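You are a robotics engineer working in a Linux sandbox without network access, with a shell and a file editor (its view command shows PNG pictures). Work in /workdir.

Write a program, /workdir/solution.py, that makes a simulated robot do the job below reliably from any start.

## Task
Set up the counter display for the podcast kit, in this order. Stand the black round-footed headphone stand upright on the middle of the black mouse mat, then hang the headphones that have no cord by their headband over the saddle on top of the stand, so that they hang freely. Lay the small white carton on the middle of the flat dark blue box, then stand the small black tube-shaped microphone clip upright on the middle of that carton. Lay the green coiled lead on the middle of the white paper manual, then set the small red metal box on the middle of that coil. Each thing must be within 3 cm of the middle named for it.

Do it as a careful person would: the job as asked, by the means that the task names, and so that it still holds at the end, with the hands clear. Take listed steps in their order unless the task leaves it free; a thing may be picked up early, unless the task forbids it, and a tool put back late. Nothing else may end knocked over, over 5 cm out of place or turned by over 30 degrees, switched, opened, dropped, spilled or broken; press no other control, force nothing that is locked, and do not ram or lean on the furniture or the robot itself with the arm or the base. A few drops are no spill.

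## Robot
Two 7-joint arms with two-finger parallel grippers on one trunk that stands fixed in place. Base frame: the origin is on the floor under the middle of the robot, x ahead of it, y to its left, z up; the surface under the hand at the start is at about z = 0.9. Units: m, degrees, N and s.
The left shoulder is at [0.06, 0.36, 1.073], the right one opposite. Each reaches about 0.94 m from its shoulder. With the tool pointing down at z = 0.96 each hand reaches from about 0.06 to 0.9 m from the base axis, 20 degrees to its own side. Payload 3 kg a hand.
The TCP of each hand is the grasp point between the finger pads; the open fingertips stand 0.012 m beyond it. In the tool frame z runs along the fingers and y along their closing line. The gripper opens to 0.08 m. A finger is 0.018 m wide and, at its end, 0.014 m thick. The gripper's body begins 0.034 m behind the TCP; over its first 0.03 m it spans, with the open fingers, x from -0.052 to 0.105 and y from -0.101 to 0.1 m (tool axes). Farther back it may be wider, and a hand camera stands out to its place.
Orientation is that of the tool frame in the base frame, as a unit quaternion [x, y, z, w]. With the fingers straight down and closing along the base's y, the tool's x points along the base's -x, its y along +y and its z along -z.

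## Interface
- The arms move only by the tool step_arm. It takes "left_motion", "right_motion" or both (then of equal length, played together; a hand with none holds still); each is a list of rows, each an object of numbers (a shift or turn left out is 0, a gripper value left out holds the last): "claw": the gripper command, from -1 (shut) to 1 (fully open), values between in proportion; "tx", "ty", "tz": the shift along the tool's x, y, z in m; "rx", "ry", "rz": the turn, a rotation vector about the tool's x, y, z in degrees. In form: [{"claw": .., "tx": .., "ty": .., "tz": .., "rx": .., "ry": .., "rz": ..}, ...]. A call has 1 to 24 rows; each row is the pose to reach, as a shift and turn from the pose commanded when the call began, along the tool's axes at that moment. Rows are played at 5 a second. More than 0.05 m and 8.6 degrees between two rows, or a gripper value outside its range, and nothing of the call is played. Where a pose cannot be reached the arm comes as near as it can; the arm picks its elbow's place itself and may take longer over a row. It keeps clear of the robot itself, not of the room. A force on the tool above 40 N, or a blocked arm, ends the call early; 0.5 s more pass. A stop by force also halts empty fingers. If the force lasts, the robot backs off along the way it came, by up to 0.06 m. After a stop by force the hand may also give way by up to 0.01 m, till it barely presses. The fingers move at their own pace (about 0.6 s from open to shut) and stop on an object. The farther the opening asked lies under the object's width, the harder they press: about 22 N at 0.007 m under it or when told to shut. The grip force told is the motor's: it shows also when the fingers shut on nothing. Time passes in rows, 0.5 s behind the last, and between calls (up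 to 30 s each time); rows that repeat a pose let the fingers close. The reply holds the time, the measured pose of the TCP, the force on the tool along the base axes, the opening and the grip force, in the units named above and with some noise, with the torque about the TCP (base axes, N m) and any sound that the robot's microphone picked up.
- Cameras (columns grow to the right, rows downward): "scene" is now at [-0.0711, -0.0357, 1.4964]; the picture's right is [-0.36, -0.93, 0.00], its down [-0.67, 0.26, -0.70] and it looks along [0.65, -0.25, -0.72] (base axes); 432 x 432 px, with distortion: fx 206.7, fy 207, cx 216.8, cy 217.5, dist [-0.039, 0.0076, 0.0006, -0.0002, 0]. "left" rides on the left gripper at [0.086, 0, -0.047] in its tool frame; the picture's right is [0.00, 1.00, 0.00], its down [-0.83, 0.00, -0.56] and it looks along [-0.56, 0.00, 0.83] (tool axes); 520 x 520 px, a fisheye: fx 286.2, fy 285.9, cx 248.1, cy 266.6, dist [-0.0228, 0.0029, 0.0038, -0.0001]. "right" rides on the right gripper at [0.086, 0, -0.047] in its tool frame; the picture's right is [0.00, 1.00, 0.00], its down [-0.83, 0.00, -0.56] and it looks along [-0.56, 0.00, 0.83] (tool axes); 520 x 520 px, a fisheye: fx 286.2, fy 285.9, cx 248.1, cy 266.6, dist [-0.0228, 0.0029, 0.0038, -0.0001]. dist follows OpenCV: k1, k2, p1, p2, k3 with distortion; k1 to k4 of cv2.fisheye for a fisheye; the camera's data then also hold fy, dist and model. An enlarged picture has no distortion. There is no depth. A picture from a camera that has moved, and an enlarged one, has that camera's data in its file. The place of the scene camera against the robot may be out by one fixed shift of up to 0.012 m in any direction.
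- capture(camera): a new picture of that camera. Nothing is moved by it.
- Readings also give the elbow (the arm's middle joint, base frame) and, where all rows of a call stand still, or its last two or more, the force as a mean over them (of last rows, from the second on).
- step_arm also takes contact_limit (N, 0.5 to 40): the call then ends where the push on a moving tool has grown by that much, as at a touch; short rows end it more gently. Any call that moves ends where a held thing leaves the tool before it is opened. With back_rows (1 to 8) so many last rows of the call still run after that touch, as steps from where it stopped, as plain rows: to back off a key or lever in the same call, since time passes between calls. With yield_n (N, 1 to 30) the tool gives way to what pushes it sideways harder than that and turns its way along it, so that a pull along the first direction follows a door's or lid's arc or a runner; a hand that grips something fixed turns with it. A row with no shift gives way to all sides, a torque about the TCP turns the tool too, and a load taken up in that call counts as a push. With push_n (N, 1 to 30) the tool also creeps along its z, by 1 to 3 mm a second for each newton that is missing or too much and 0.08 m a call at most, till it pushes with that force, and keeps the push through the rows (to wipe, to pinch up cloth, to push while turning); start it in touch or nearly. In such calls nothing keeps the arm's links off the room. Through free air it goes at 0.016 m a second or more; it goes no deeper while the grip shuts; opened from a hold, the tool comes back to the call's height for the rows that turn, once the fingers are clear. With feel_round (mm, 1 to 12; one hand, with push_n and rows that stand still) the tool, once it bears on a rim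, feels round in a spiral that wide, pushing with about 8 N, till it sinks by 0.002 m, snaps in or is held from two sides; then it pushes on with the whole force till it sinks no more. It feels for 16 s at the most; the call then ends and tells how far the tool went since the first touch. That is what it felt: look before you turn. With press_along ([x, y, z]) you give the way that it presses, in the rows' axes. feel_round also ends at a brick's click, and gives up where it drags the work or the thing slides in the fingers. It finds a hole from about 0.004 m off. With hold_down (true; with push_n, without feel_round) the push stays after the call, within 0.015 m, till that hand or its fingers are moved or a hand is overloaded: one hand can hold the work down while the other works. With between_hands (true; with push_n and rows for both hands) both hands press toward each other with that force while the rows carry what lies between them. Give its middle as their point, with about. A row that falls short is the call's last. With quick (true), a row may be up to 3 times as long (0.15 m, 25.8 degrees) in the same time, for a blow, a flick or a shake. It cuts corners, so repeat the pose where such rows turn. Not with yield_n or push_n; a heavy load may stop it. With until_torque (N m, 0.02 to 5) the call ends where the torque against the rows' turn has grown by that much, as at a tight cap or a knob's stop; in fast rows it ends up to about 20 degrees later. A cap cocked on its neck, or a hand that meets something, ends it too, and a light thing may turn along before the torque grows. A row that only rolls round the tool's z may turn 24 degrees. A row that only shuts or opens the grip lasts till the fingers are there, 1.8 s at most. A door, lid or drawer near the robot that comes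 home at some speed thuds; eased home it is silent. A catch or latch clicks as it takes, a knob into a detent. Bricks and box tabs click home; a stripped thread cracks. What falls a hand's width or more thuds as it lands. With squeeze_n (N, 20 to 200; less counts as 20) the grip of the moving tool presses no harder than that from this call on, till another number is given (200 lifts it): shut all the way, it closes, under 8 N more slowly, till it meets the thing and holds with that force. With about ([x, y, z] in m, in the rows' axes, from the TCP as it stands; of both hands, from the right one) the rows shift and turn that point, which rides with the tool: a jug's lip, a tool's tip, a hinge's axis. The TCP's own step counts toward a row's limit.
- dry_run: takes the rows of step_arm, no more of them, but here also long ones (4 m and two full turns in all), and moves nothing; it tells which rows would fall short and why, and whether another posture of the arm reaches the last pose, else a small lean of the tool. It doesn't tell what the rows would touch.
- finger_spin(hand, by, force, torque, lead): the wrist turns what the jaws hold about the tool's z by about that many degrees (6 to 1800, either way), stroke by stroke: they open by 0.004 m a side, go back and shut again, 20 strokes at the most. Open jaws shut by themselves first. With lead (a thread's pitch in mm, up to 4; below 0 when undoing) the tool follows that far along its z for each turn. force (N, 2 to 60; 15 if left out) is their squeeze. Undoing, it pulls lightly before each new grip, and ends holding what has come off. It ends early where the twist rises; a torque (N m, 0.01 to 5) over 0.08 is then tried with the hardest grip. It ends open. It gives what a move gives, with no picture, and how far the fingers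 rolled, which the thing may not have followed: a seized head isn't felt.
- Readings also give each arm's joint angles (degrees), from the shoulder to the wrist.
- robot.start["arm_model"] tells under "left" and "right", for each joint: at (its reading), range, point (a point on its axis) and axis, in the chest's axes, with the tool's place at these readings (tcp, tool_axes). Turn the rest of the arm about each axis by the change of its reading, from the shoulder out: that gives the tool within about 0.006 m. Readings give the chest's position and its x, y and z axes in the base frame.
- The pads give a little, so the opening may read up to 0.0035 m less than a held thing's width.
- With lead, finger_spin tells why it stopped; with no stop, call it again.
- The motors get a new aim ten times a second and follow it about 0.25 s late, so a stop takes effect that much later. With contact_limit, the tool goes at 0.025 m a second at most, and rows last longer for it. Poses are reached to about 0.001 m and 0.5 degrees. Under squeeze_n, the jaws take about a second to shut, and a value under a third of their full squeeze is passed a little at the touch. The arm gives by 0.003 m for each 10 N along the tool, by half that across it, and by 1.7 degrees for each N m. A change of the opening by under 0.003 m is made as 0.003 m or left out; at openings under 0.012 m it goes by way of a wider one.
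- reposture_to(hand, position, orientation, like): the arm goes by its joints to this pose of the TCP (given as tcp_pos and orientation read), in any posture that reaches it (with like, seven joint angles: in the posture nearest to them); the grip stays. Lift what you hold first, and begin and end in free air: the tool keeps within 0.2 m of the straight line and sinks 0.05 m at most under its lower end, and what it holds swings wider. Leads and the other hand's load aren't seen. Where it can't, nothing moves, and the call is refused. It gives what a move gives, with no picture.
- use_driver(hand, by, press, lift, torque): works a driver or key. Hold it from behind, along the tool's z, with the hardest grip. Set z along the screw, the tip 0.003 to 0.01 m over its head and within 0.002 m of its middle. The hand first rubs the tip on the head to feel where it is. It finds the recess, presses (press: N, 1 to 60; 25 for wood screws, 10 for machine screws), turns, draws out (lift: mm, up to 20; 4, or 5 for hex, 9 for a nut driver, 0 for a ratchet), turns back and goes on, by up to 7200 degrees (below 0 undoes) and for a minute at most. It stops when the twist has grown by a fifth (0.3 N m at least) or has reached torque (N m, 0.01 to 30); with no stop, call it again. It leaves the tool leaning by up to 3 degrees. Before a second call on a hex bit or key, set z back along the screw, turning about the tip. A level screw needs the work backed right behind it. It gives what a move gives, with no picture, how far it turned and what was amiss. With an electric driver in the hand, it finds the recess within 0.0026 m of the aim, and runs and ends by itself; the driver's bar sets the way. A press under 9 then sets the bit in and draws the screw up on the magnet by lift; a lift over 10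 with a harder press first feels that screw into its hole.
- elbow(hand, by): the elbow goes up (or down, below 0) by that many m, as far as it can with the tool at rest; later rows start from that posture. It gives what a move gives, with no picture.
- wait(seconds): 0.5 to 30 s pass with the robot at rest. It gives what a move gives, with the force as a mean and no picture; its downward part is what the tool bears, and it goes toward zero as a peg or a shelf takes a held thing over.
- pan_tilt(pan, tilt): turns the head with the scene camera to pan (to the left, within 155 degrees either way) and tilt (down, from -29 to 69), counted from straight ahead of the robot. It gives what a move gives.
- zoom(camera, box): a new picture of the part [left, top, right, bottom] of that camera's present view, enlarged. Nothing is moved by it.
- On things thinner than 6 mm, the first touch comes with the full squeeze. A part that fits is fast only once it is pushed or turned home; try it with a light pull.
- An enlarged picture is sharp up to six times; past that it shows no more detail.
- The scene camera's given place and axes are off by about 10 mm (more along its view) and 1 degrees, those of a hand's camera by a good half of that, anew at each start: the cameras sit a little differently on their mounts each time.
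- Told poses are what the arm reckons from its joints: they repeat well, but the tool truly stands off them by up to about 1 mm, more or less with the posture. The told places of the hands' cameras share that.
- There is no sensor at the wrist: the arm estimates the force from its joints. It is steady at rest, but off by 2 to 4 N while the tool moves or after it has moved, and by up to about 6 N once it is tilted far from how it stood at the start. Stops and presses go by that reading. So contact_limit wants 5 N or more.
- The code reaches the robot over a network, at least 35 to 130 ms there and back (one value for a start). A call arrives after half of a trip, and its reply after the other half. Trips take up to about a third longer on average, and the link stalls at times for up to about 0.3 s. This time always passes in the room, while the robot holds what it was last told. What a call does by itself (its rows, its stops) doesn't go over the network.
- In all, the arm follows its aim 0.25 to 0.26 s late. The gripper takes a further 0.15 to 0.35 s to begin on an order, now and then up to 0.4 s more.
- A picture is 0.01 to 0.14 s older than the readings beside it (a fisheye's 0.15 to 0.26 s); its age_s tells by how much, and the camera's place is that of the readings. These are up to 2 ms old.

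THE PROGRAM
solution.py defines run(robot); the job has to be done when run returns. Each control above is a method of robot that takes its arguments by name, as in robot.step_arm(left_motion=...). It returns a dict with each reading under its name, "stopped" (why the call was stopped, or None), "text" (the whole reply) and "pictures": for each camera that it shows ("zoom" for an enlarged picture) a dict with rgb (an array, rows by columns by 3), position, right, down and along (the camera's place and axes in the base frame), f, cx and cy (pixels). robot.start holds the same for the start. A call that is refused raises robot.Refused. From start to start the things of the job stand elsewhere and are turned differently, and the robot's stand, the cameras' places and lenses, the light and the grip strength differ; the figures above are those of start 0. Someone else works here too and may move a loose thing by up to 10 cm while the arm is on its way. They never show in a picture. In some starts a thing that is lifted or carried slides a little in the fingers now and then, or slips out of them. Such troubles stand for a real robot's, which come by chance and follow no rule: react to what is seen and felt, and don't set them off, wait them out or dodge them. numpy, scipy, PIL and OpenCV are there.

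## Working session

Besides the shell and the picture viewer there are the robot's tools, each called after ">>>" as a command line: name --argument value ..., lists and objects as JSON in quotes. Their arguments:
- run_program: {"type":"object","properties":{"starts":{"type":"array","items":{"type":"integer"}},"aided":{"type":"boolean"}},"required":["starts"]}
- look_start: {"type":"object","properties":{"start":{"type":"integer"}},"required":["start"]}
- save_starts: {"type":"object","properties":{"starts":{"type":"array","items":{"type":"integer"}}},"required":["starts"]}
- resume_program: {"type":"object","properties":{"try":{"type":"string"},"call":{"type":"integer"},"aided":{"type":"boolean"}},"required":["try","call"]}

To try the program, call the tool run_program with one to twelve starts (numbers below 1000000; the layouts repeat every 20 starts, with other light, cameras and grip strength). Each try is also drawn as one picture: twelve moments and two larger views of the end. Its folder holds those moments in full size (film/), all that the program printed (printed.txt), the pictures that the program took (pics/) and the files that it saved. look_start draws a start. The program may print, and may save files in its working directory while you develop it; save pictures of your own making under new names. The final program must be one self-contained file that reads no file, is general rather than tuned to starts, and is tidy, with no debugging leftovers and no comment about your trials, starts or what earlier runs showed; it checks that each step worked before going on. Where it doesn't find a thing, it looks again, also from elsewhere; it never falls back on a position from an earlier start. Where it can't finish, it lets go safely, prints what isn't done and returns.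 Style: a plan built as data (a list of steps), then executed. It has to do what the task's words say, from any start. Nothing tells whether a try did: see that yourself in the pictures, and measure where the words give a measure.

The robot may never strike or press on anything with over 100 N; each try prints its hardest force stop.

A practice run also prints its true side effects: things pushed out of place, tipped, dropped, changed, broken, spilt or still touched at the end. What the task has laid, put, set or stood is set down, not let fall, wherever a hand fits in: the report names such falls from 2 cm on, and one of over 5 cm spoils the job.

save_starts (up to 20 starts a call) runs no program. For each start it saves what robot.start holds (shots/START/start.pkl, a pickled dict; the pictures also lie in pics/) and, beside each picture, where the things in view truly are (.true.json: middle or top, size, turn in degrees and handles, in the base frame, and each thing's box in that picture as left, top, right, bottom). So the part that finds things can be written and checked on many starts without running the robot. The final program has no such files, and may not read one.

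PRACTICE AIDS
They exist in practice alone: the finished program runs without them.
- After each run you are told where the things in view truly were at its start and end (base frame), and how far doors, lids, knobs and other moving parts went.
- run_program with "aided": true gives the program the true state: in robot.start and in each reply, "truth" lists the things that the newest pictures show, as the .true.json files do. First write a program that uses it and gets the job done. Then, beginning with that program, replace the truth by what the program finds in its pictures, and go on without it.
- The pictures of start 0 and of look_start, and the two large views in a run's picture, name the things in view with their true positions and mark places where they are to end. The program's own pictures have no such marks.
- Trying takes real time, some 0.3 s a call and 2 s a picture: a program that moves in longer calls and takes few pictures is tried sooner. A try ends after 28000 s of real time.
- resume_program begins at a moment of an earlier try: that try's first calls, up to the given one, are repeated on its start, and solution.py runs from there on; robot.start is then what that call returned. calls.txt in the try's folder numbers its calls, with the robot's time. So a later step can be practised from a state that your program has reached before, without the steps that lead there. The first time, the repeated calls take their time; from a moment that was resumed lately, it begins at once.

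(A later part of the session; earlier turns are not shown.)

>>> run_program --starts '[1040,1041,1042,1043,1044,1045,1046,1047,1048,1049]'

```text
start 1040: the program ran to its end; ended at 237 s after 133 calls; force stops 0; side effects: none; picture: runs/054_start1040/film.png
truly, at the start (base frame, m): headphone stand middle [0.524, 0.048, 1.011], turned 173.0 degrees; mouse mat middle [0.362, -0.203, 0.901], turned -48.0 degrees; spare headphones middle [0.371, -0.469, 1.004], turned 99.0 degrees; headphone stand saddle top [0.524, 0.048, 1.121], turned 173.0 degrees; microphone carton middle [0.631, -0.161, 0.93], turned 0.0 degrees; adapter box middle [0.745, -0.424, 0.925], turned 168.0 degrees; microphone clip middle [0.349, 0.101, 0.935], turned 75.0 degrees; coiled lead middle [0.74, -0.658, 0.915], turned 140.0 degrees; manual middle [0.447, -0.734, 0.907], turned 78.0 degrees; direct box middle [0.594, -0.572, 0.912], turned 80.0 degrees
truly, at the end (base frame, m): headphone stand middle [0.362, -0.204, 1.014], turned 13.0 degrees; mouse mat middle [0.362, -0.203, 0.901], turned -48.0 degrees; spare headphones middle [0.363, -0.206, 1.032], turned -167.0 degrees; headphone stand saddle top [0.362, -0.204, 1.124], turned 13.0 degrees; microphone carton middle [0.743, -0.426, 0.98], turned -12.0 degrees; adapter box middle [0.745, -0.424, 0.925], turned 168.0 degrees; microphone clip middle [0.742, -0.427, 1.045], turned 64.0 degrees; coiled lead middle [0.447, -0.736, 0.927], turned 138.0 degrees; manual middle [0.448, -0.734, 0.907], turned 78.0 degrees; direct box middle [0.458, -0.726, 0.953], turned 114.0 degrees; boom forearm middle [0.149, 0.595, 1.275], turned to -0.0 degrees (shut -40.0, open 60.0)
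truly, parts that move: rear case latch turns from 0 (shut) to 80 (open) degrees: -0 at the start, -0 to -0 on the way, -0 at the end; boom forearm turns from -40 (shut) to 60 (open) degrees: -0 at the start, -0 to -0 on the way, -0 at the end; channel four level knob turns from 0 (shut) to 270 (open) degrees: 110 at the start, 110 to 110 on the way, 110 at the end; channel four bass knob turns from 0 (shut) to 270 (open) degrees: 70 at the start, 70 to 70 on the way, 70 at the end; channel four treble knob turns from 0 (shut) to 270 (open) degrees: 135 at the start, 135 to 135 on the way, 135 at the end; channel three level knob turns from 0 (shut) to 270 (open) degrees: 160 at the start, 160 to 160 on the way, 160 at the end; channel three bass knob turns from 0 (shut) to 270 (open) degrees: 110 at the start, 110 to 110 on the way, 110 at the end; channel three treble knob turns from 0 (shut) to 270 (open) degrees: 70 at the start, 70 to 70 on the way, 70 at the end
stand the headphone stand on the mouse mat: stand not where it was
done: stand the headphone stand on the mouse mat
done: hang the headphones over the stand's saddle
done: lay the carton on the blue box
done: stand the microphone clip on the carton
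done: lay the coiled lead on the manual
done: set the red box on the coil

start 1041: the program ran to its end; ended at 257 s after 142 calls; force stops 0; side effects: none; picture: runs/054_start1041/film.png
truly, at the start (base frame, m): headphone stand middle [0.549, 0.234, 1.011], turned 21.0 degrees; mouse mat middle [0.37, 0.029, 0.901], turned -178.0 degrees; spare headphones middle [0.532, -0.262, 1.004], turned -11.0 degrees; headphone stand saddle top [0.549, 0.234, 1.121], turned 21.0 degrees; microphone carton middle [0.765, 0.362, 0.93], turned 0.0 degrees; adapter box middle [0.697, -0.029, 0.925], turned 83.0 degrees; microphone clip middle [0.372, 0.51, 0.935], turned -75.0 degrees; coiled lead middle [0.782, -0.433, 0.915], turned -57.0 degrees; manual middle [0.484, -0.585, 0.907], turned -71.0 degrees; direct box middle [0.798, -0.221, 0.912], turned 156.0 degrees
truly, at the end (base frame, m): headphone stand middle [0.371, 0.031, 1.014], turned 32.0 degrees; mouse mat middle [0.37, 0.029, 0.901], turned -178.0 degrees; spare headphones middle [0.372, 0.03, 1.032], turned 30.0 degrees; headphone stand saddle top [0.371, 0.031, 1.124], turned 32.0 degrees; microphone carton middle [0.698, -0.029, 0.98], turned 83.0 degrees; adapter box middle [0.697, -0.029, 0.925], turned 83.0 degrees; microphone clip middle [0.698, -0.027, 1.045], turned -57.0 degrees; coiled lead middle [0.481, -0.586, 0.926], turned -71.0 degrees; manual middle [0.484, -0.585, 0.907], turned -71.0 degrees; direct box middle [0.497, -0.582, 0.953], turned 133.0 degrees; rear case latch middle [0.171, -0.726, 1.174], turned to -0.0 degrees (shut 0.0, open 80.0)
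truly, parts that move: rear case latch turns from 0 (shut) to 80 (open) degrees: -0 at the start, -0 to -0 on the way, -0 at the end; channel four level knob turns from 0 (shut) to 270 (open) degrees: 110 at the start, 110 to 110 on the way, 110 at the end; channel four bass knob turns from 0 (shut) to 270 (open) degrees: 70 at the start, 70 to 70 on the way, 70 at the end; channel four treble knob turns from 0 (shut) to 270 (open) degrees: 135 at the start, 135 to 135 on the way, 135 at the end; channel four input slides from 0 (shut) to 0 (open) mm: -0 at the start, -0 to -0 on the way, -0 at the end; channel three level knob turns from 0 (shut) to 270 (open) degrees: 160 at the start, 160 to 160 on the way, 160 at the end; channel three bass knob turns from 0 (shut) to 270 (open) degrees: 110 at the start, 110 to 110 on the way, 110 at the end; channel three input slides from 0 (shut) to 0 (open) mm: -0 at the start, -0 to -0 on the way, -0 at the end
lay the coiled lead on the manual: coil not where it was
done: stand the headphone stand on the mouse mat
done: hang the headphones over the stand's saddle
done: lay the carton on the blue box
done: stand the microphone clip on the carton
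done: lay the coiled lead on the manual
done: set the red box on the coil

start 1042: the program ran to its end; ended at 285 s after 135 calls; force stops 0; side effects: none; picture: runs/054_start1042/film.png
truly, at the start (base frame, m): headphone stand middle [0.29, 0.165, 1.011], turned 40.0 degrees; mouse mat middle [0.397, -0.042, 0.901], turned -163.0 degrees; spare headphones middle [0.38, -0.398, 1.004], turned -122.0 degrees; headphone stand saddle top [0.29, 0.165, 1.121], turned 40.0 degrees; microphone carton middle [0.599, 0.101, 0.93], turned 0.0 degrees; adapter box middle [0.641, -0.262, 0.925], turned -128.0 degrees; microphone clip middle [0.435, 0.23, 0.935], turned -74.0 degrees; coiled lead middle [0.68, -0.707, 0.915], turned -137.0 degrees; manual middle [0.361, -0.728, 0.907], turned 159.0 degrees; direct box middle [0.741, -0.428, 0.912], turned -168.0 degrees
truly, at the end (base frame, m): headphone stand middle [0.396, -0.041, 1.014], turned 17.0 degrees; mouse mat middle [0.397, -0.042, 0.901], turned -163.0 degrees; spare headphones middle [0.397, -0.044, 1.032], turned -162.0 degrees; headphone stand saddle top [0.396, -0.042, 1.124], turned 17.0 degrees; microphone carton middle [0.642, -0.262, 0.98], turned 52.0 degrees; adapter box middle [0.641, -0.262, 0.925], turned -128.0 degrees; microphone clip middle [0.643, -0.263, 1.045], turned -65.0 degrees; coiled lead middle [0.358, -0.73, 0.926], turned -141.0 degrees; manual middle [0.36, -0.729, 0.907], turned 159.0 degrees; direct box middle [0.367, -0.739, 0.953], turned -165.0 degrees
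truly, parts that move: rear case latch turns from 0 (shut) to 80 (open) degrees: -0 at the start, -0 to -0 on the way, -0 at the end; channel four level knob turns from 0 (shut) to 270 (open) degrees: 110 at the start, 110 to 110 on the way, 110 at the end; channel three level knob turns from 0 (shut) to 270 (open) degrees: 160 at the start, 160 to 160 on the way, 160 at the end; channel four bass knob turns from 0 (shut) to 270 (open) degrees: 70 at the start, 70 to 70 on the way, 70 at the end; channel two level knob turns from 0 (shut) to 270 (open) degrees: 135 at the start, 135 to 135 on the way, 135 at the end; channel three bass knob turns from 0 (shut) to 270 (open) degrees: 110 at the start, 110 to 110 on the way, 110 at the end; channel four treble knob turns from 0 (shut) to 270 (open) degrees: 135 at the start, 135 to 135 on the way, 135 at the end; channel four input slides from 0 (shut) to 0 (open) mm: -0 at the start, -0 to -0 on the way, -0 at the end
lay the carton on the blue box: carton not where it was
done: stand the headphone stand on the mouse mat
done: hang the headphones over the stand's saddle
done: lay the carton on the blue box
done: stand the microphone clip on the carton
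done: lay the coiled lead on the manual
done: set the red box on the coil

start 1043: the program ran to its end; ended at 278 s after 133 calls; force stops 0; side effects: none; picture: runs/054_start1043/film.png
truly, at the start (base frame, m): headphone stand middle [0.569, 0.198, 1.011], turned -178.0 degrees; mouse mat middle [0.416, 0.004, 0.901], turned 44.0 degrees; spare headphones middle [0.416, -0.251, 1.004], turned 7.0 degrees; headphone stand saddle top [0.569, 0.198, 1.121], turned -178.0 degrees; microphone carton middle [0.817, 0.113, 0.93], turned 0.0 degrees; adapter box middle [0.75, -0.125, 0.925], turned 109.0 degrees; microphone clip middle [0.467, 0.35, 0.935], turned 45.0 degrees; coiled lead middle [0.72, -0.514, 0.915], turned 36.0 degrees; manual middle [0.391, -0.501, 0.907], turned 91.0 degrees; direct box middle [0.664, -0.286, 0.912], turned -18.0 degrees
truly, at the end (base frame, m): headphone stand middle [0.418, 0.004, 1.014], turned 44.0 degrees; mouse mat middle [0.416, 0.004, 0.901], turned 44.0 degrees; spare headphones middle [0.419, 0.002, 1.032], turned 44.0 degrees; headphone stand saddle top [0.418, 0.004, 1.124], turned 44.0 degrees; microphone carton middle [0.753, -0.134, 0.98], turned 49.0 degrees; adapter box middle [0.75, -0.125, 0.925], turned 109.0 degrees; microphone clip middle [0.752, -0.135, 1.045], turned 31.0 degrees; coiled lead middle [0.393, -0.505, 0.927], turned 32.0 degrees; manual middle [0.39, -0.501, 0.907], turned 91.0 degrees; direct box middle [0.386, -0.492, 0.953], turned 6.0 degrees; rear case latch middle [0.221, -0.726, 1.174], turned to -0.0 degrees (shut 0.0, open 80.0); boom forearm middle [0.199, 0.695, 1.275], turned to -0.0 degrees (shut -40.0, open 60.0)
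truly, parts that move: rear case latch turns from 0 (shut) to 80 (open) degrees: -0 at the start, -0 to -0 on the way, -0 at the end; case lid turns from 0 (shut) to 88 (open) degrees: 0 at the start, 0 to 0 on the way, 0 at the end; front case latch turns from 0 (shut) to 80 (open) degrees: -0 at the start, -0 to -0 on the way, -0 at the end; boom forearm turns from -40 (shut) to 60 (open) degrees: -0 at the start, -0 to -0 on the way, -0 at the end; channel four level knob turns from 0 (shut) to 270 (open) degrees: 110 at the start, 110 to 110 on the way, 110 at the end; channel four bass knob turns from 0 (shut) to 270 (open) degrees: 70 at the start, 70 to 70 on the way, 70 at the end; channel four treble knob turns from 0 (shut) to 270 (open) degrees: 135 at the start, 135 to 135 on the way, 135 at the end; channel three level knob turns from 0 (shut) to 270 (open) degrees: 160 at the start, 160 to 160 on the way, 160 at the end
stand the headphone stand on the mouse mat: stand not where it was
done: stand the headphone stand on the mouse mat
done: hang the headphones over the stand's saddle
done: lay the carton on the blue box
done: stand the microphone clip on the carton
done: lay the coiled lead on the manual
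done: set the red box on the coil

start 1044: the program ran to its end; ended at 259 s after 139 calls; force stops 0; side effects: none; picture: runs/054_start1044/film.png
truly, at the start (base frame, m): headphone stand middle [0.277, 0.201, 1.011], turned 102.0 degrees; mouse mat middle [0.271, -0.013, 0.901], turned -70.0 degrees; spare headphones middle [0.42, -0.318, 1.004], turned -162.0 degrees; headphone stand saddle top [0.277, 0.201, 1.121], turned 102.0 degrees; microphone carton middle [0.58, 0.188, 0.93], turned 0.0 degrees; adapter box middle [0.578, -0.121, 0.925], turned -77.0 degrees; microphone clip middle [0.466, 0.308, 0.935], turned 39.0 degrees; coiled lead middle [0.566, -0.618, 0.915], turned 5.0 degrees; manual middle [0.271, -0.546, 0.909], turned -123.0 degrees; direct box middle [0.582, -0.386, 0.912], turned 107.0 degrees
truly, at the end (base frame, m): headphone stand middle [0.272, -0.013, 1.014], turned 50.0 degrees; mouse mat middle [0.271, -0.013, 0.901], turned -70.0 degrees; spare headphones middle [0.272, -0.013, 1.032], turned -128.0 degrees; headphone stand saddle top [0.273, -0.013, 1.124], turned 50.0 degrees; microphone carton middle [0.581, -0.121, 0.98], turned -77.0 degrees; adapter box middle [0.578, -0.121, 0.925], turned -77.0 degrees; microphone clip middle [0.581, -0.122, 1.045], turned 45.0 degrees; coiled lead middle [0.27, -0.551, 0.928], turned -2.0 degrees; manual middle [0.27, -0.546, 0.909], turned -122.0 degrees; direct box middle [0.268, -0.563, 0.955], turned 155.0 degrees
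truly, parts that move: rear case latch turns from 0 (shut) to 80 (open) degrees: -0 at the start, -0 to -0 on the way, -0 at the end; channel four level knob turns from 0 (shut) to 270 (open) degrees: 110 at the start, 110 to 110 on the way, 110 at the end; channel four bass knob turns from 0 (shut) to 270 (open) degrees: 70 at the start, 70 to 70 on the way, 70 at the end; channel three level knob turns from 0 (shut) to 270 (open) degrees: 160 at the start, 160 to 160 on the way, 160 at the end; channel four treble knob turns from 0 (shut) to 270 (open) degrees: 135 at the start, 135 to 135 on the way, 135 at the end; channel three bass knob turns from 0 (shut) to 270 (open) degrees: 110 at the start, 110 to 110 on the way, 110 at the end; channel two level knob turns from 0 (shut) to 270 (open) degrees: 135 at the start, 135 to 135 on the way, 135 at the end; channel four input slides from 0 (shut) to 0 (open) mm: -0 at the start, -0 to -0 on the way, -0 at the end
set the red box on the coil: red box not where it was
done: stand the headphone stand on the mouse mat
done: hang the headphones over the stand's saddle
done: lay the carton on the blue box
done: stand the microphone clip on the carton
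done: lay the coiled lead on the manual
done: set the red box on the coil

start 1045: the program ran to its end; ended at 256 s after 139 calls; force stops 0; side effects: none; picture: runs/054_start1045/film.png
truly, at the start (base frame, m): headphone stand middle [0.334, 0.101, 1.011], turned 106.0 degrees; mouse mat middle [0.372, -0.178, 0.901], turned 85.0 degrees; spare headphones middle [0.302, -0.413, 1.004], turned 118.0 degrees; headphone stand saddle top [0.334, 0.101, 1.121], turned 106.0 degrees; microphone carton middle [0.534, -0.133, 0.93], turned 0.0 degrees; adapter box middle [0.662, -0.348, 0.925], turned 10.0 degrees; microphone clip middle [0.36, 0.308, 0.935], turned -167.0 degrees; coiled lead middle [0.687, -0.653, 0.915], turned -81.0 degrees; manual middle [0.392, -0.692, 0.907], turned -69.0 degrees; direct box middle [0.566, -0.603, 0.912], turned -98.0 degrees
truly, at the end (base frame, m): headphone stand middle [0.372, -0.178, 1.014], turned 25.0 degrees; mouse mat middle [0.372, -0.178, 0.901], turned 85.0 degrees; spare headphones middle [0.373, -0.18, 1.032], turned -155.0 degrees; headphone stand saddle top [0.373, -0.178, 1.124], turned 25.0 degrees; microphone carton middle [0.662, -0.348, 0.98], turned 10.0 degrees; adapter box middle [0.662, -0.348, 0.925], turned 10.0 degrees; microphone clip middle [0.662, -0.35, 1.045], turned -156.0 degrees; coiled lead middle [0.395, -0.691, 0.926], turned -100.0 degrees; manual middle [0.392, -0.692, 0.907], turned -69.0 degrees; direct box middle [0.409, -0.694, 0.953], turned -76.0 degrees
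truly, parts that move: rear case latch turns from 0 (shut) to 80 (open) degrees: -0 at the start, -0 to -0 on the way, -0 at the end; channel four bass knob turns from 0 (shut) to 270 (open) degrees: 70 at the start, 70 to 70 on the way, 70 at the end; channel four level knob turns from 0 (shut) to 270 (open) degrees: 110 at the start, 110 to 110 on the way, 110 at the end; channel four treble knob turns from 0 (shut) to 270 (open) degrees: 135 at the start, 135 to 135 on the way, 135 at the end; channel four input slides from 0 (shut) to 0 (open) mm: -0 at the start, -0 to -0 on the way, -0 at the end; channel three bass knob turns from 0 (shut) to 270 (open) degrees: 110 at the start, 110 to 110 on the way, 110 at the end; channel three level knob turns from 0 (shut) to 270 (open) degrees: 160 at the start, 160 to 160 on the way, 160 at the end; channel three input slides from 0 (shut) to 0 (open) mm: -0 at the start, -0 to -0 on the way, -0 at the end
done: stand the headphone stand on the mouse mat
done: hang the headphones over the stand's saddle
done: lay the carton on the blue box
done: stand the microphone clip on the carton
done: lay the coiled lead on the manual
done: set the red box on the coil

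start 1046: the program ran to its end; ended at 262 s after 128 calls; force stops 0; side effects: none; picture: runs/054_start1046/film.png
truly, at the start (base frame, m): headphone stand middle [0.446, 0.141, 1.011], turned -52.0 degrees; mouse mat middle [0.375, -0.178, 0.901], turned 93.0 degrees; spare headphones middle [0.459, -0.417, 1.004], turned -159.0 degrees; headphone stand saddle top [0.446, 0.141, 1.121], turned -52.0 degrees; microphone carton middle [0.633, 0.077, 0.93], turned 0.0 degrees; adapter box middle [0.742, -0.157, 0.925], turned 175.0 degrees; microphone clip middle [0.339, 0.298, 0.935], turned 28.0 degrees; coiled lead middle [0.644, -0.51, 0.915], turned -3.0 degrees; manual middle [0.441, -0.661, 0.907], turned -157.0 degrees; direct box middle [0.695, -0.365, 0.912], turned 15.0 degrees
truly, at the end (base frame, m): headphone stand middle [0.374, -0.177, 1.014], turned 3.0 degrees; mouse mat middle [0.375, -0.178, 0.901], turned 93.0 degrees; spare headphones middle [0.374, -0.179, 1.032], turned -176.0 degrees; headphone stand saddle top [0.374, -0.177, 1.124], turned 3.0 degrees; microphone carton middle [0.742, -0.157, 0.98], turned -6.0 degrees; adapter box middle [0.742, -0.157, 0.925], turned 175.0 degrees; microphone clip middle [0.741, -0.159, 1.045], turned 27.0 degrees; coiled lead middle [0.443, -0.665, 0.926], turned -7.0 degrees; manual middle [0.442, -0.661, 0.907], turned -157.0 degrees; direct box middle [0.445, -0.653, 0.953], turned 18.0 degrees; rear case latch middle [0.171, -0.726, 1.174], turned to -0.0 degrees (shut 0.0, open 80.0)
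truly, parts that move: rear case latch turns from 0 (shut) to 80 (open) degrees: -0 at the start, -0 to -0 on the way, -0 at the end; channel four level knob turns from 0 (shut) to 270 (open) degrees: 110 at the start, 110 to 110 on the way, 110 at the end; channel four bass knob turns from 0 (shut) to 270 (open) degrees: 70 at the start, 70 to 70 on the way, 70 at the end; channel three level knob turns from 0 (shut) to 270 (open) degrees: 160 at the start, 160 to 160 on the way, 160 at the end; channel four treble knob turns from 0 (shut) to 270 (open) degrees: 135 at the start, 135 to 135 on the way, 135 at the end; channel three bass knob turns from 0 (shut) to 270 (open) degrees: 110 at the start, 110 to 110 on the way, 110 at the end; channel two level knob turns from 0 (shut) to 270 (open) degrees: 135 at the start, 135 to 135 on the way, 135 at the end; channel four input slides from 0 (shut) to 0 (open) mm: -0 at the start, -0 to -0 on the way, -0 at the end
stand the microphone clip on the carton: reposture_to was refused: it found no way there; nothing moved
done: stand the headphone stand on the mouse mat
done: hang the headphones over the stand's saddle
done: lay the carton on the blue box
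done: stand the microphone clip on the carton
done: lay the coiled lead on the manual
done: set the red box on the coil

start 1047: the program ran to its end; ended at 275 s after 138 calls; force stops 0; side effects: none; picture: runs/054_start1047/film.png
truly, at the start (base frame, m): headphone stand middle [0.491, 0.019, 1.011], turned 89.0 degrees; mouse mat middle [0.344, -0.171, 0.901], turned 150.0 degrees; spare headphones middle [0.354, -0.363, 1.004], turned -169.0 degrees; headphone stand saddle top [0.491, 0.019, 1.121], turned 89.0 degrees; microphone carton middle [0.678, -0.052, 0.93], turned 0.0 degrees; adapter box middle [0.747, -0.331, 0.925], turned 18.0 degrees; microphone clip middle [0.266, 0.086, 0.935], turned 34.0 degrees; coiled lead middle [0.667, -0.696, 0.915], turned -66.0 degrees; manual middle [0.452, -0.709, 0.906], turned -88.0 degrees; direct box middle [0.579, -0.374, 0.912], turned 78.0 degrees
truly, at the end (base frame, m): headphone stand middle [0.345, -0.172, 1.014], turned 30.0 degrees; mouse mat middle [0.344, -0.171, 0.901], turned 150.0 degrees; spare headphones middle [0.344, -0.171, 1.032], turned -149.0 degrees; headphone stand saddle top [0.345, -0.172, 1.124], turned 30.0 degrees; microphone carton middle [0.747, -0.332, 0.98], turned 19.0 degrees; adapter box middle [0.747, -0.331, 0.925], turned 18.0 degrees; microphone clip middle [0.745, -0.331, 1.045], turned 23.0 degrees; coiled lead middle [0.455, -0.708, 0.923], turned -88.0 degrees; manual middle [0.453, -0.709, 0.904], turned -88.0 degrees; direct box middle [0.442, -0.709, 0.95], turned 67.0 degrees
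truly, parts that move: rear case latch turns from 0 (shut) to 80 (open) degrees: -0 at the start, -0 to -0 on the way, -0 at the end; channel four level knob turns from 0 (shut) to 270 (open) degrees: 110 at the start, 110 to 110 on the way, 110 at the end; channel four bass knob turns from 0 (shut) to 270 (open) degrees: 70 at the start, 70 to 70 on the way, 70 at the end; channel four treble knob turns from 0 (shut) to 270 (open) degrees: 135 at the start, 135 to 135 on the way, 135 at the end; channel three level knob turns from 0 (shut) to 270 (open) degrees: 160 at the start, 160 to 160 on the way, 160 at the end; channel three bass knob turns from 0 (shut) to 270 (open) degrees: 110 at the start, 110 to 110 on the way, 110 at the end; channel four input slides from 0 (shut) to 0 (open) mm: -0 at the start, -0 to -0 on the way, -0 at the end; channel three input slides from 0 (shut) to 0 (open) mm: -0 at the start, -0 to -0 on the way, -0 at the end
lay the coiled lead on the manual: coil slipped in the fingers
done: stand the headphone stand on the mouse mat
done: hang the headphones over the stand's saddle
done: lay the carton on the blue box
done: stand the microphone clip on the carton
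done: lay the coiled lead on the manual
done: set the red box on the coil

start 1048: the program ran to its end; ended at 351 s after 189 calls; force stops 0; side effects: none; picture: runs/054_start1048/film.png
truly, at the start (base frame, m): headphone stand middle [0.435, 0.053, 1.011], turned 19.0 degrees; mouse mat middle [0.5, -0.132, 0.901], turned -90.0 degrees; spare headphones middle [0.422, -0.314, 1.004], turned -1.0 degrees; headphone stand saddle top [0.435, 0.053, 1.121], turned 19.0 degrees; microphone carton middle [0.685, 0.005, 0.93], turned 0.0 degrees; adapter box middle [0.779, -0.226, 0.925], turned -176.0 degrees; microphone clip middle [0.394, 0.478, 0.935], turned -20.0 degrees; coiled lead middle [0.67, -0.594, 0.915], turned -11.0 degrees; manual middle [0.435, -0.667, 0.907], turned -133.0 degrees; direct box middle [0.621, -0.37, 0.912], turned 89.0 degrees
truly, at the end (base frame, m): headphone stand middle [0.505, -0.124, 1.014], turned 1.0 degrees; mouse mat middle [0.5, -0.132, 0.901], turned -90.0 degrees; spare headphones middle [0.504, -0.11, 1.032], turned 2.0 degrees; headphone stand saddle top [0.505, -0.124, 1.124], turned 1.0 degrees; microphone carton middle [0.778, -0.226, 0.98], turned 5.0 degrees; adapter box middle [0.779, -0.226, 0.925], turned -176.0 degrees; microphone clip middle [0.776, -0.226, 1.045], turned -21.0 degrees; coiled lead middle [0.432, -0.668, 0.926], turned -12.0 degrees; manual middle [0.435, -0.668, 0.907], turned -133.0 degrees; direct box middle [0.434, -0.654, 0.954], turned 143.0 degrees; rear case latch middle [0.221, -0.726, 1.174], turned to -0.0 degrees (shut 0.0, open 80.0); boom forearm middle [0.199, 0.695, 1.275], turned to -0.0 degrees (shut -40.0, open 60.0)
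truly, parts that move: rear case latch turns from 0 (shut) to 80 (open) degrees: -0 at the start, -0 to -0 on the way, -0 at the end; case lid turns from 0 (shut) to 88 (open) degrees: 0 at the start, 0 to 0 on the way, 0 at the end; front case latch turns from 0 (shut) to 80 (open) degrees: -0 at the start, -0 to -0 on the way, -0 at the end; boom forearm turns from -40 (shut) to 60 (open) degrees: -0 at the start, -0 to -0 on the way, -0 at the end; channel four level knob turns from 0 (shut) to 270 (open) degrees: 110 at the start, 110 to 110 on the way, 110 at the end; channel four bass knob turns from 0 (shut) to 270 (open) degrees: 70 at the start, 70 to 70 on the way, 70 at the end; channel three level knob turns from 0 (shut) to 270 (open) degrees: 160 at the start, 160 to 160 on the way, 160 at the end; channel four treble knob turns from 0 (shut) to 270 (open) degrees: 135 at the start, 135 to 135 on the way, 135 at the end
hang the headphones over the stand's saddle: headphones slipped in the fingers
lay the coiled lead on the manual: coil slipped in the fingers
done: stand the headphone stand on the mouse mat
done: hang the headphones over the stand's saddle
done: lay the carton on the blue box
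done: stand the microphone clip on the carton
done: lay the coiled lead on the manual
done: set the red box on the coil

start 1049: the program ran to its end; ended at 292 s after 154 calls; force stops 0; side effects: none; picture: runs/054_start1049/film.png
truly, at the start (base frame, m): headphone stand middle [0.348, 0.14, 1.011], turned 107.0 degrees; mouse mat middle [0.302, -0.083, 0.901], turned 69.0 degrees; spare headphones middle [0.412, -0.308, 1.004], turned -87.0 degrees; headphone stand saddle top [0.348, 0.14, 1.121], turned 107.0 degrees; microphone carton middle [0.537, 0.214, 0.93], turned 0.0 degrees; adapter box middle [0.611, -0.234, 0.925], turned -71.0 degrees; microphone clip middle [0.397, 0.25, 0.935], turned 176.0 degrees; coiled lead middle [0.735, -0.64, 0.915], turned -178.0 degrees; manual middle [0.374, -0.551, 0.909], turned 118.0 degrees; direct box middle [0.684, -0.401, 0.912], turned -39.0 degrees
truly, at the end (base frame, m): headphone stand middle [0.303, -0.083, 1.014], turned 39.0 degrees; mouse mat middle [0.302, -0.083, 0.901], turned 69.0 degrees; spare headphones middle [0.303, -0.084, 1.032], turned -141.0 degrees; headphone stand saddle top [0.303, -0.083, 1.124], turned 39.0 degrees; microphone carton middle [0.611, -0.234, 0.98], turned -70.0 degrees; adapter box middle [0.611, -0.234, 0.925], turned -71.0 degrees; microphone clip middle [0.613, -0.234, 1.045], turned -174.0 degrees; coiled lead middle [0.369, -0.553, 0.928], turned 178.0 degrees; manual middle [0.372, -0.551, 0.908], turned 118.0 degrees; direct box middle [0.37, -0.539, 0.954], turned -26.0 degrees
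truly, parts that move: rear case latch turns from 0 (shut) to 80 (open) degrees: -0 at the start, -0 to -0 on the way, -0 at the end; channel four level knob turns from 0 (shut) to 270 (open) degrees: 110 at the start, 110 to 110 on the way, 110 at the end; channel four bass knob turns from 0 (shut) to 270 (open) degrees: 70 at the start, 70 to 70 on the way, 70 at the end; channel three level knob turns from 0 (shut) to 270 (open) degrees: 160 at the start, 160 to 160 on the way, 160 at the end; channel four treble knob turns from 0 (shut) to 270 (open) degrees: 135 at the start, 135 to 135 on the way, 135 at the end; channel three bass knob turns from 0 (shut) to 270 (open) degrees: 110 at the start, 110 to 110 on the way, 110 at the end; channel two level knob turns from 0 (shut) to 270 (open) degrees: 135 at the start, 135 to 135 on the way, 135 at the end; channel four input slides from 0 (shut) to 0 (open) mm: -0 at the start, -0 to -0 on the way, -0 at the end
lay the coiled lead on the manual: coil slipped in the fingers
lay the coiled lead on the manual: coil slipped in the fingers
done: stand the headphone stand on the mouse mat
done: hang the headphones over the stand's saddle
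done: lay the carton on the blue box
done: stand the microphone clip on the carton
done: lay the coiled lead on the manual
done: set the red box on the coil
```

View /workdir/runs/054_start1048/film.png

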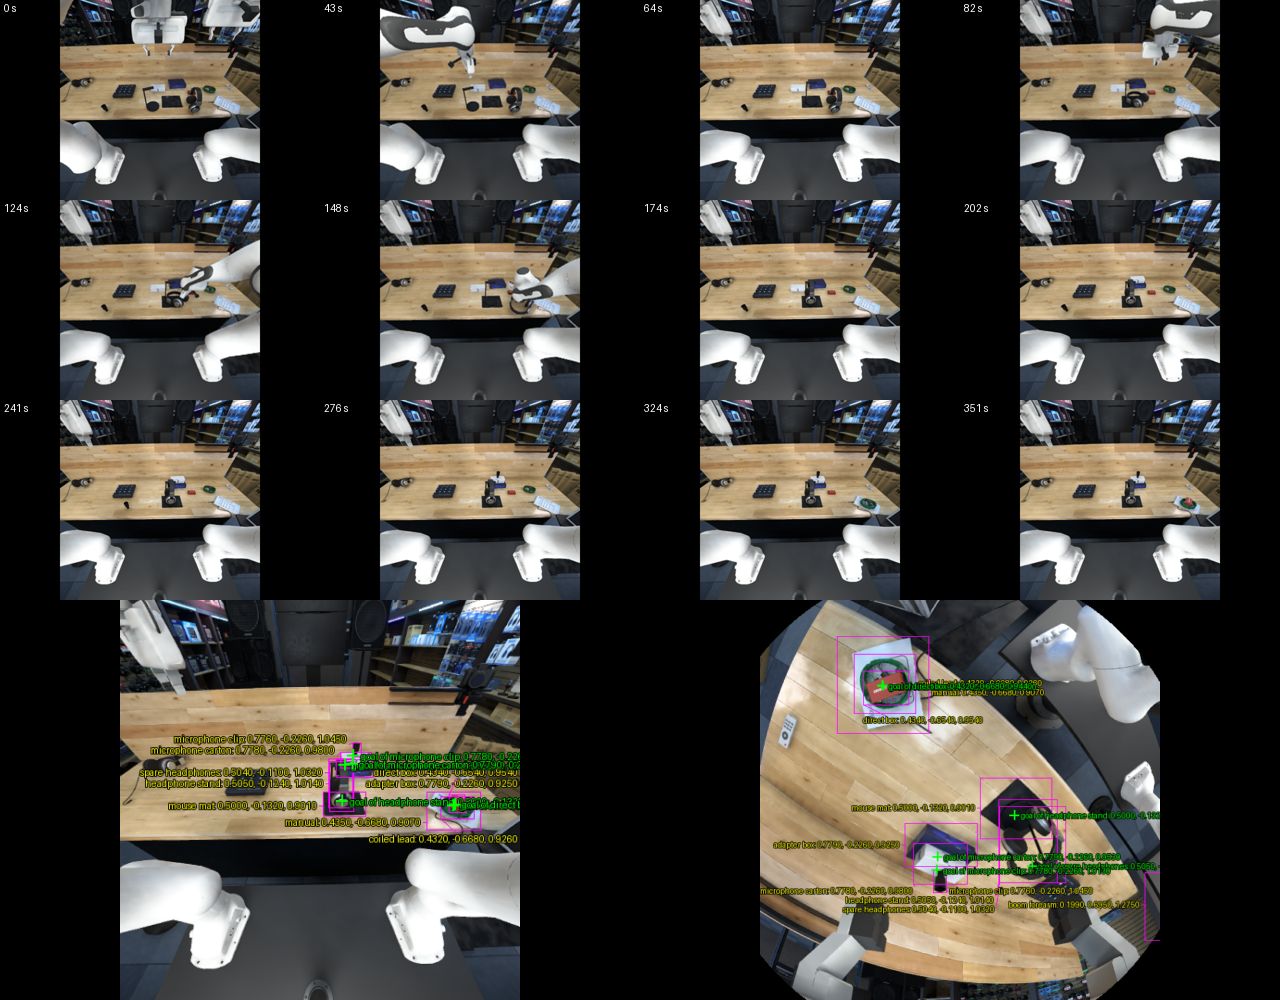

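```bash
cd /workdir; ls runs/054_start1048 runs/054_start1048/film; ls runs/054_start1048/pics | head -100 | tr '\n' ' '; sed -n 20,75p runs/054_start1048/calls.txt | cut -c1-160; cat dev/pics.py
```

```text
runs/054_start1048:
calls.txt
film
film.png
pics
printed.txt
solution.py

runs/054_start1048/film:
00_0s.png
01_43s.png
02_64s.png
03_82s.png
04_124s.png
05_148s.png
06_174s.png
07_202s.png
08_241s.png
09_276s.png
10_324s.png
11_351s.png
000_left.json 000_left.png 000_right.json 000_right.png 000_scene.json 000_scene.png 002_right.json 002_right.png 005_right.json 005_right.png 007_left.json 007_left.png 009_left.json 009_left.png 010_scene.json 010_scene.png 013_left.json 013_left.png 015_left.json 015_left.png 019_left.json 019_left.png 023_left.json 023_left.png 030_left.json 030_left.png 031_right.json 031_right.png 032_scene.json 032_scene.png 034_right.json 034_right.png 037_right.json 037_right.png 040_right.json 040_right.png 048_left.json 048_left.png 049_right.json 049_right.png 050_scene.json 050_scene.png 053_right.json 053_right.png 055_right.json 055_right.png 058_right.json 058_right.png 062_right.json 062_right.png 070_left.json 070_left.png 071_right.json 071_right.png 072_scene.json 072_scene.png 074_right.json 074_right.png 077_right.json 077_right.png 080_right.json 080_right.png 085_right.json 085_right.png 087_right.json 087_right.png 094_left.json 094_left.png 095_right.json 095_right.png 096_scene.json 096_scene.png 098_right.json 098_right.png 100_right.json 100_right.png 104_right.json 104_right.png 107_right.json 107_right.png 108_left.json 108_left.png 109_scene.json 109_scene.png 115_left.json 115_left.png 116_right.json 116_right.png 118_scene.json 118_scene.png 121_left.json 121_left.png 123_left.json 123_left.png 126_left.json 126_left.png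 129_left.json 129_left.png 136_left.json 136_left.png 20 55.2 s step_arm
21 58.1 s step_arm
22 59.7 s step_arm
23 61.9 s step_arm
24 64.1 s reposture_to
25 64.1 s capture
26 64.2 s capture
27 64.3 s capture
28 69.0 s reposture_to
29 69.1 s capture
30 70.5 s step_arm
31 70.6 s capture
32 71.6 s step_arm
33 74.0 s step_arm
34 74.1 s capture
35 76.0 s step_arm
36 78.2 s step_arm
37 79.8 s wait
38 81.9 s step_arm
39 84.5 s reposture_to
40 84.6 s capture
41 84.7 s capture
42 84.8 s capture
43 116.9 s reposture_to
44 117.0 s capture
45 118.5 s step_arm
46 118.6 s capture
47 119.6 s step_arm
48 122.0 s step_arm
49 122.1 s capture
50 124.1 s step_arm
51 130.0 s step_arm
52 130.1 s capture
53 131.2 s step_arm
54 133.6 s step_arm
55 134.9 s step_arm
56 137.1 s step_arm
57 139.6 s reposture_to
58 139.7 s capture
59 139.8 s capture
60 139.9 s capture
61 146.8 s reposture_to
62 146.9 s capture
63 148.4 s step_arm
64 148.6 s capture
65 149.7 s step_arm
66 152.0 s step_arm
67 152.1 s capture
68 154.1 s step_arm
69 159.5 s step_arm
70 160.5 s step_arm
71 160.6 s capture
72 163.4 s step_arm
73 163.5 s capture
74 164.7 s step_arm
75 166.9 s step_arm
import sys,cv2,numpy as np,glob
run=sys.argv[1]; names=sys.argv[2].split(','); size=int(sys.argv[3]) if len(sys.argv)>3 else 380; cols=int(sys.argv[4]) if len(sys.argv)>4 else 4
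ims=[]
for n in names:
    f=glob.glob(f'/workdir/runs/{run}/pics/{int(n):03d}_*.png')[0]
    im=cv2.resize(cv2.imread(f),(size,size),interpolation=cv2.INTER_AREA); cv2.putText(im,n,(4,18),0,0.6,(0,255,255),2); ims.append(im)
while len(ims)%cols: ims.append(ims[0]*0)
cv2.imwrite('/workdir/view/a.png',np.vstack([np.hstack(ims[i:i+cols]) for i in range(0,len(ims),cols)]))
```

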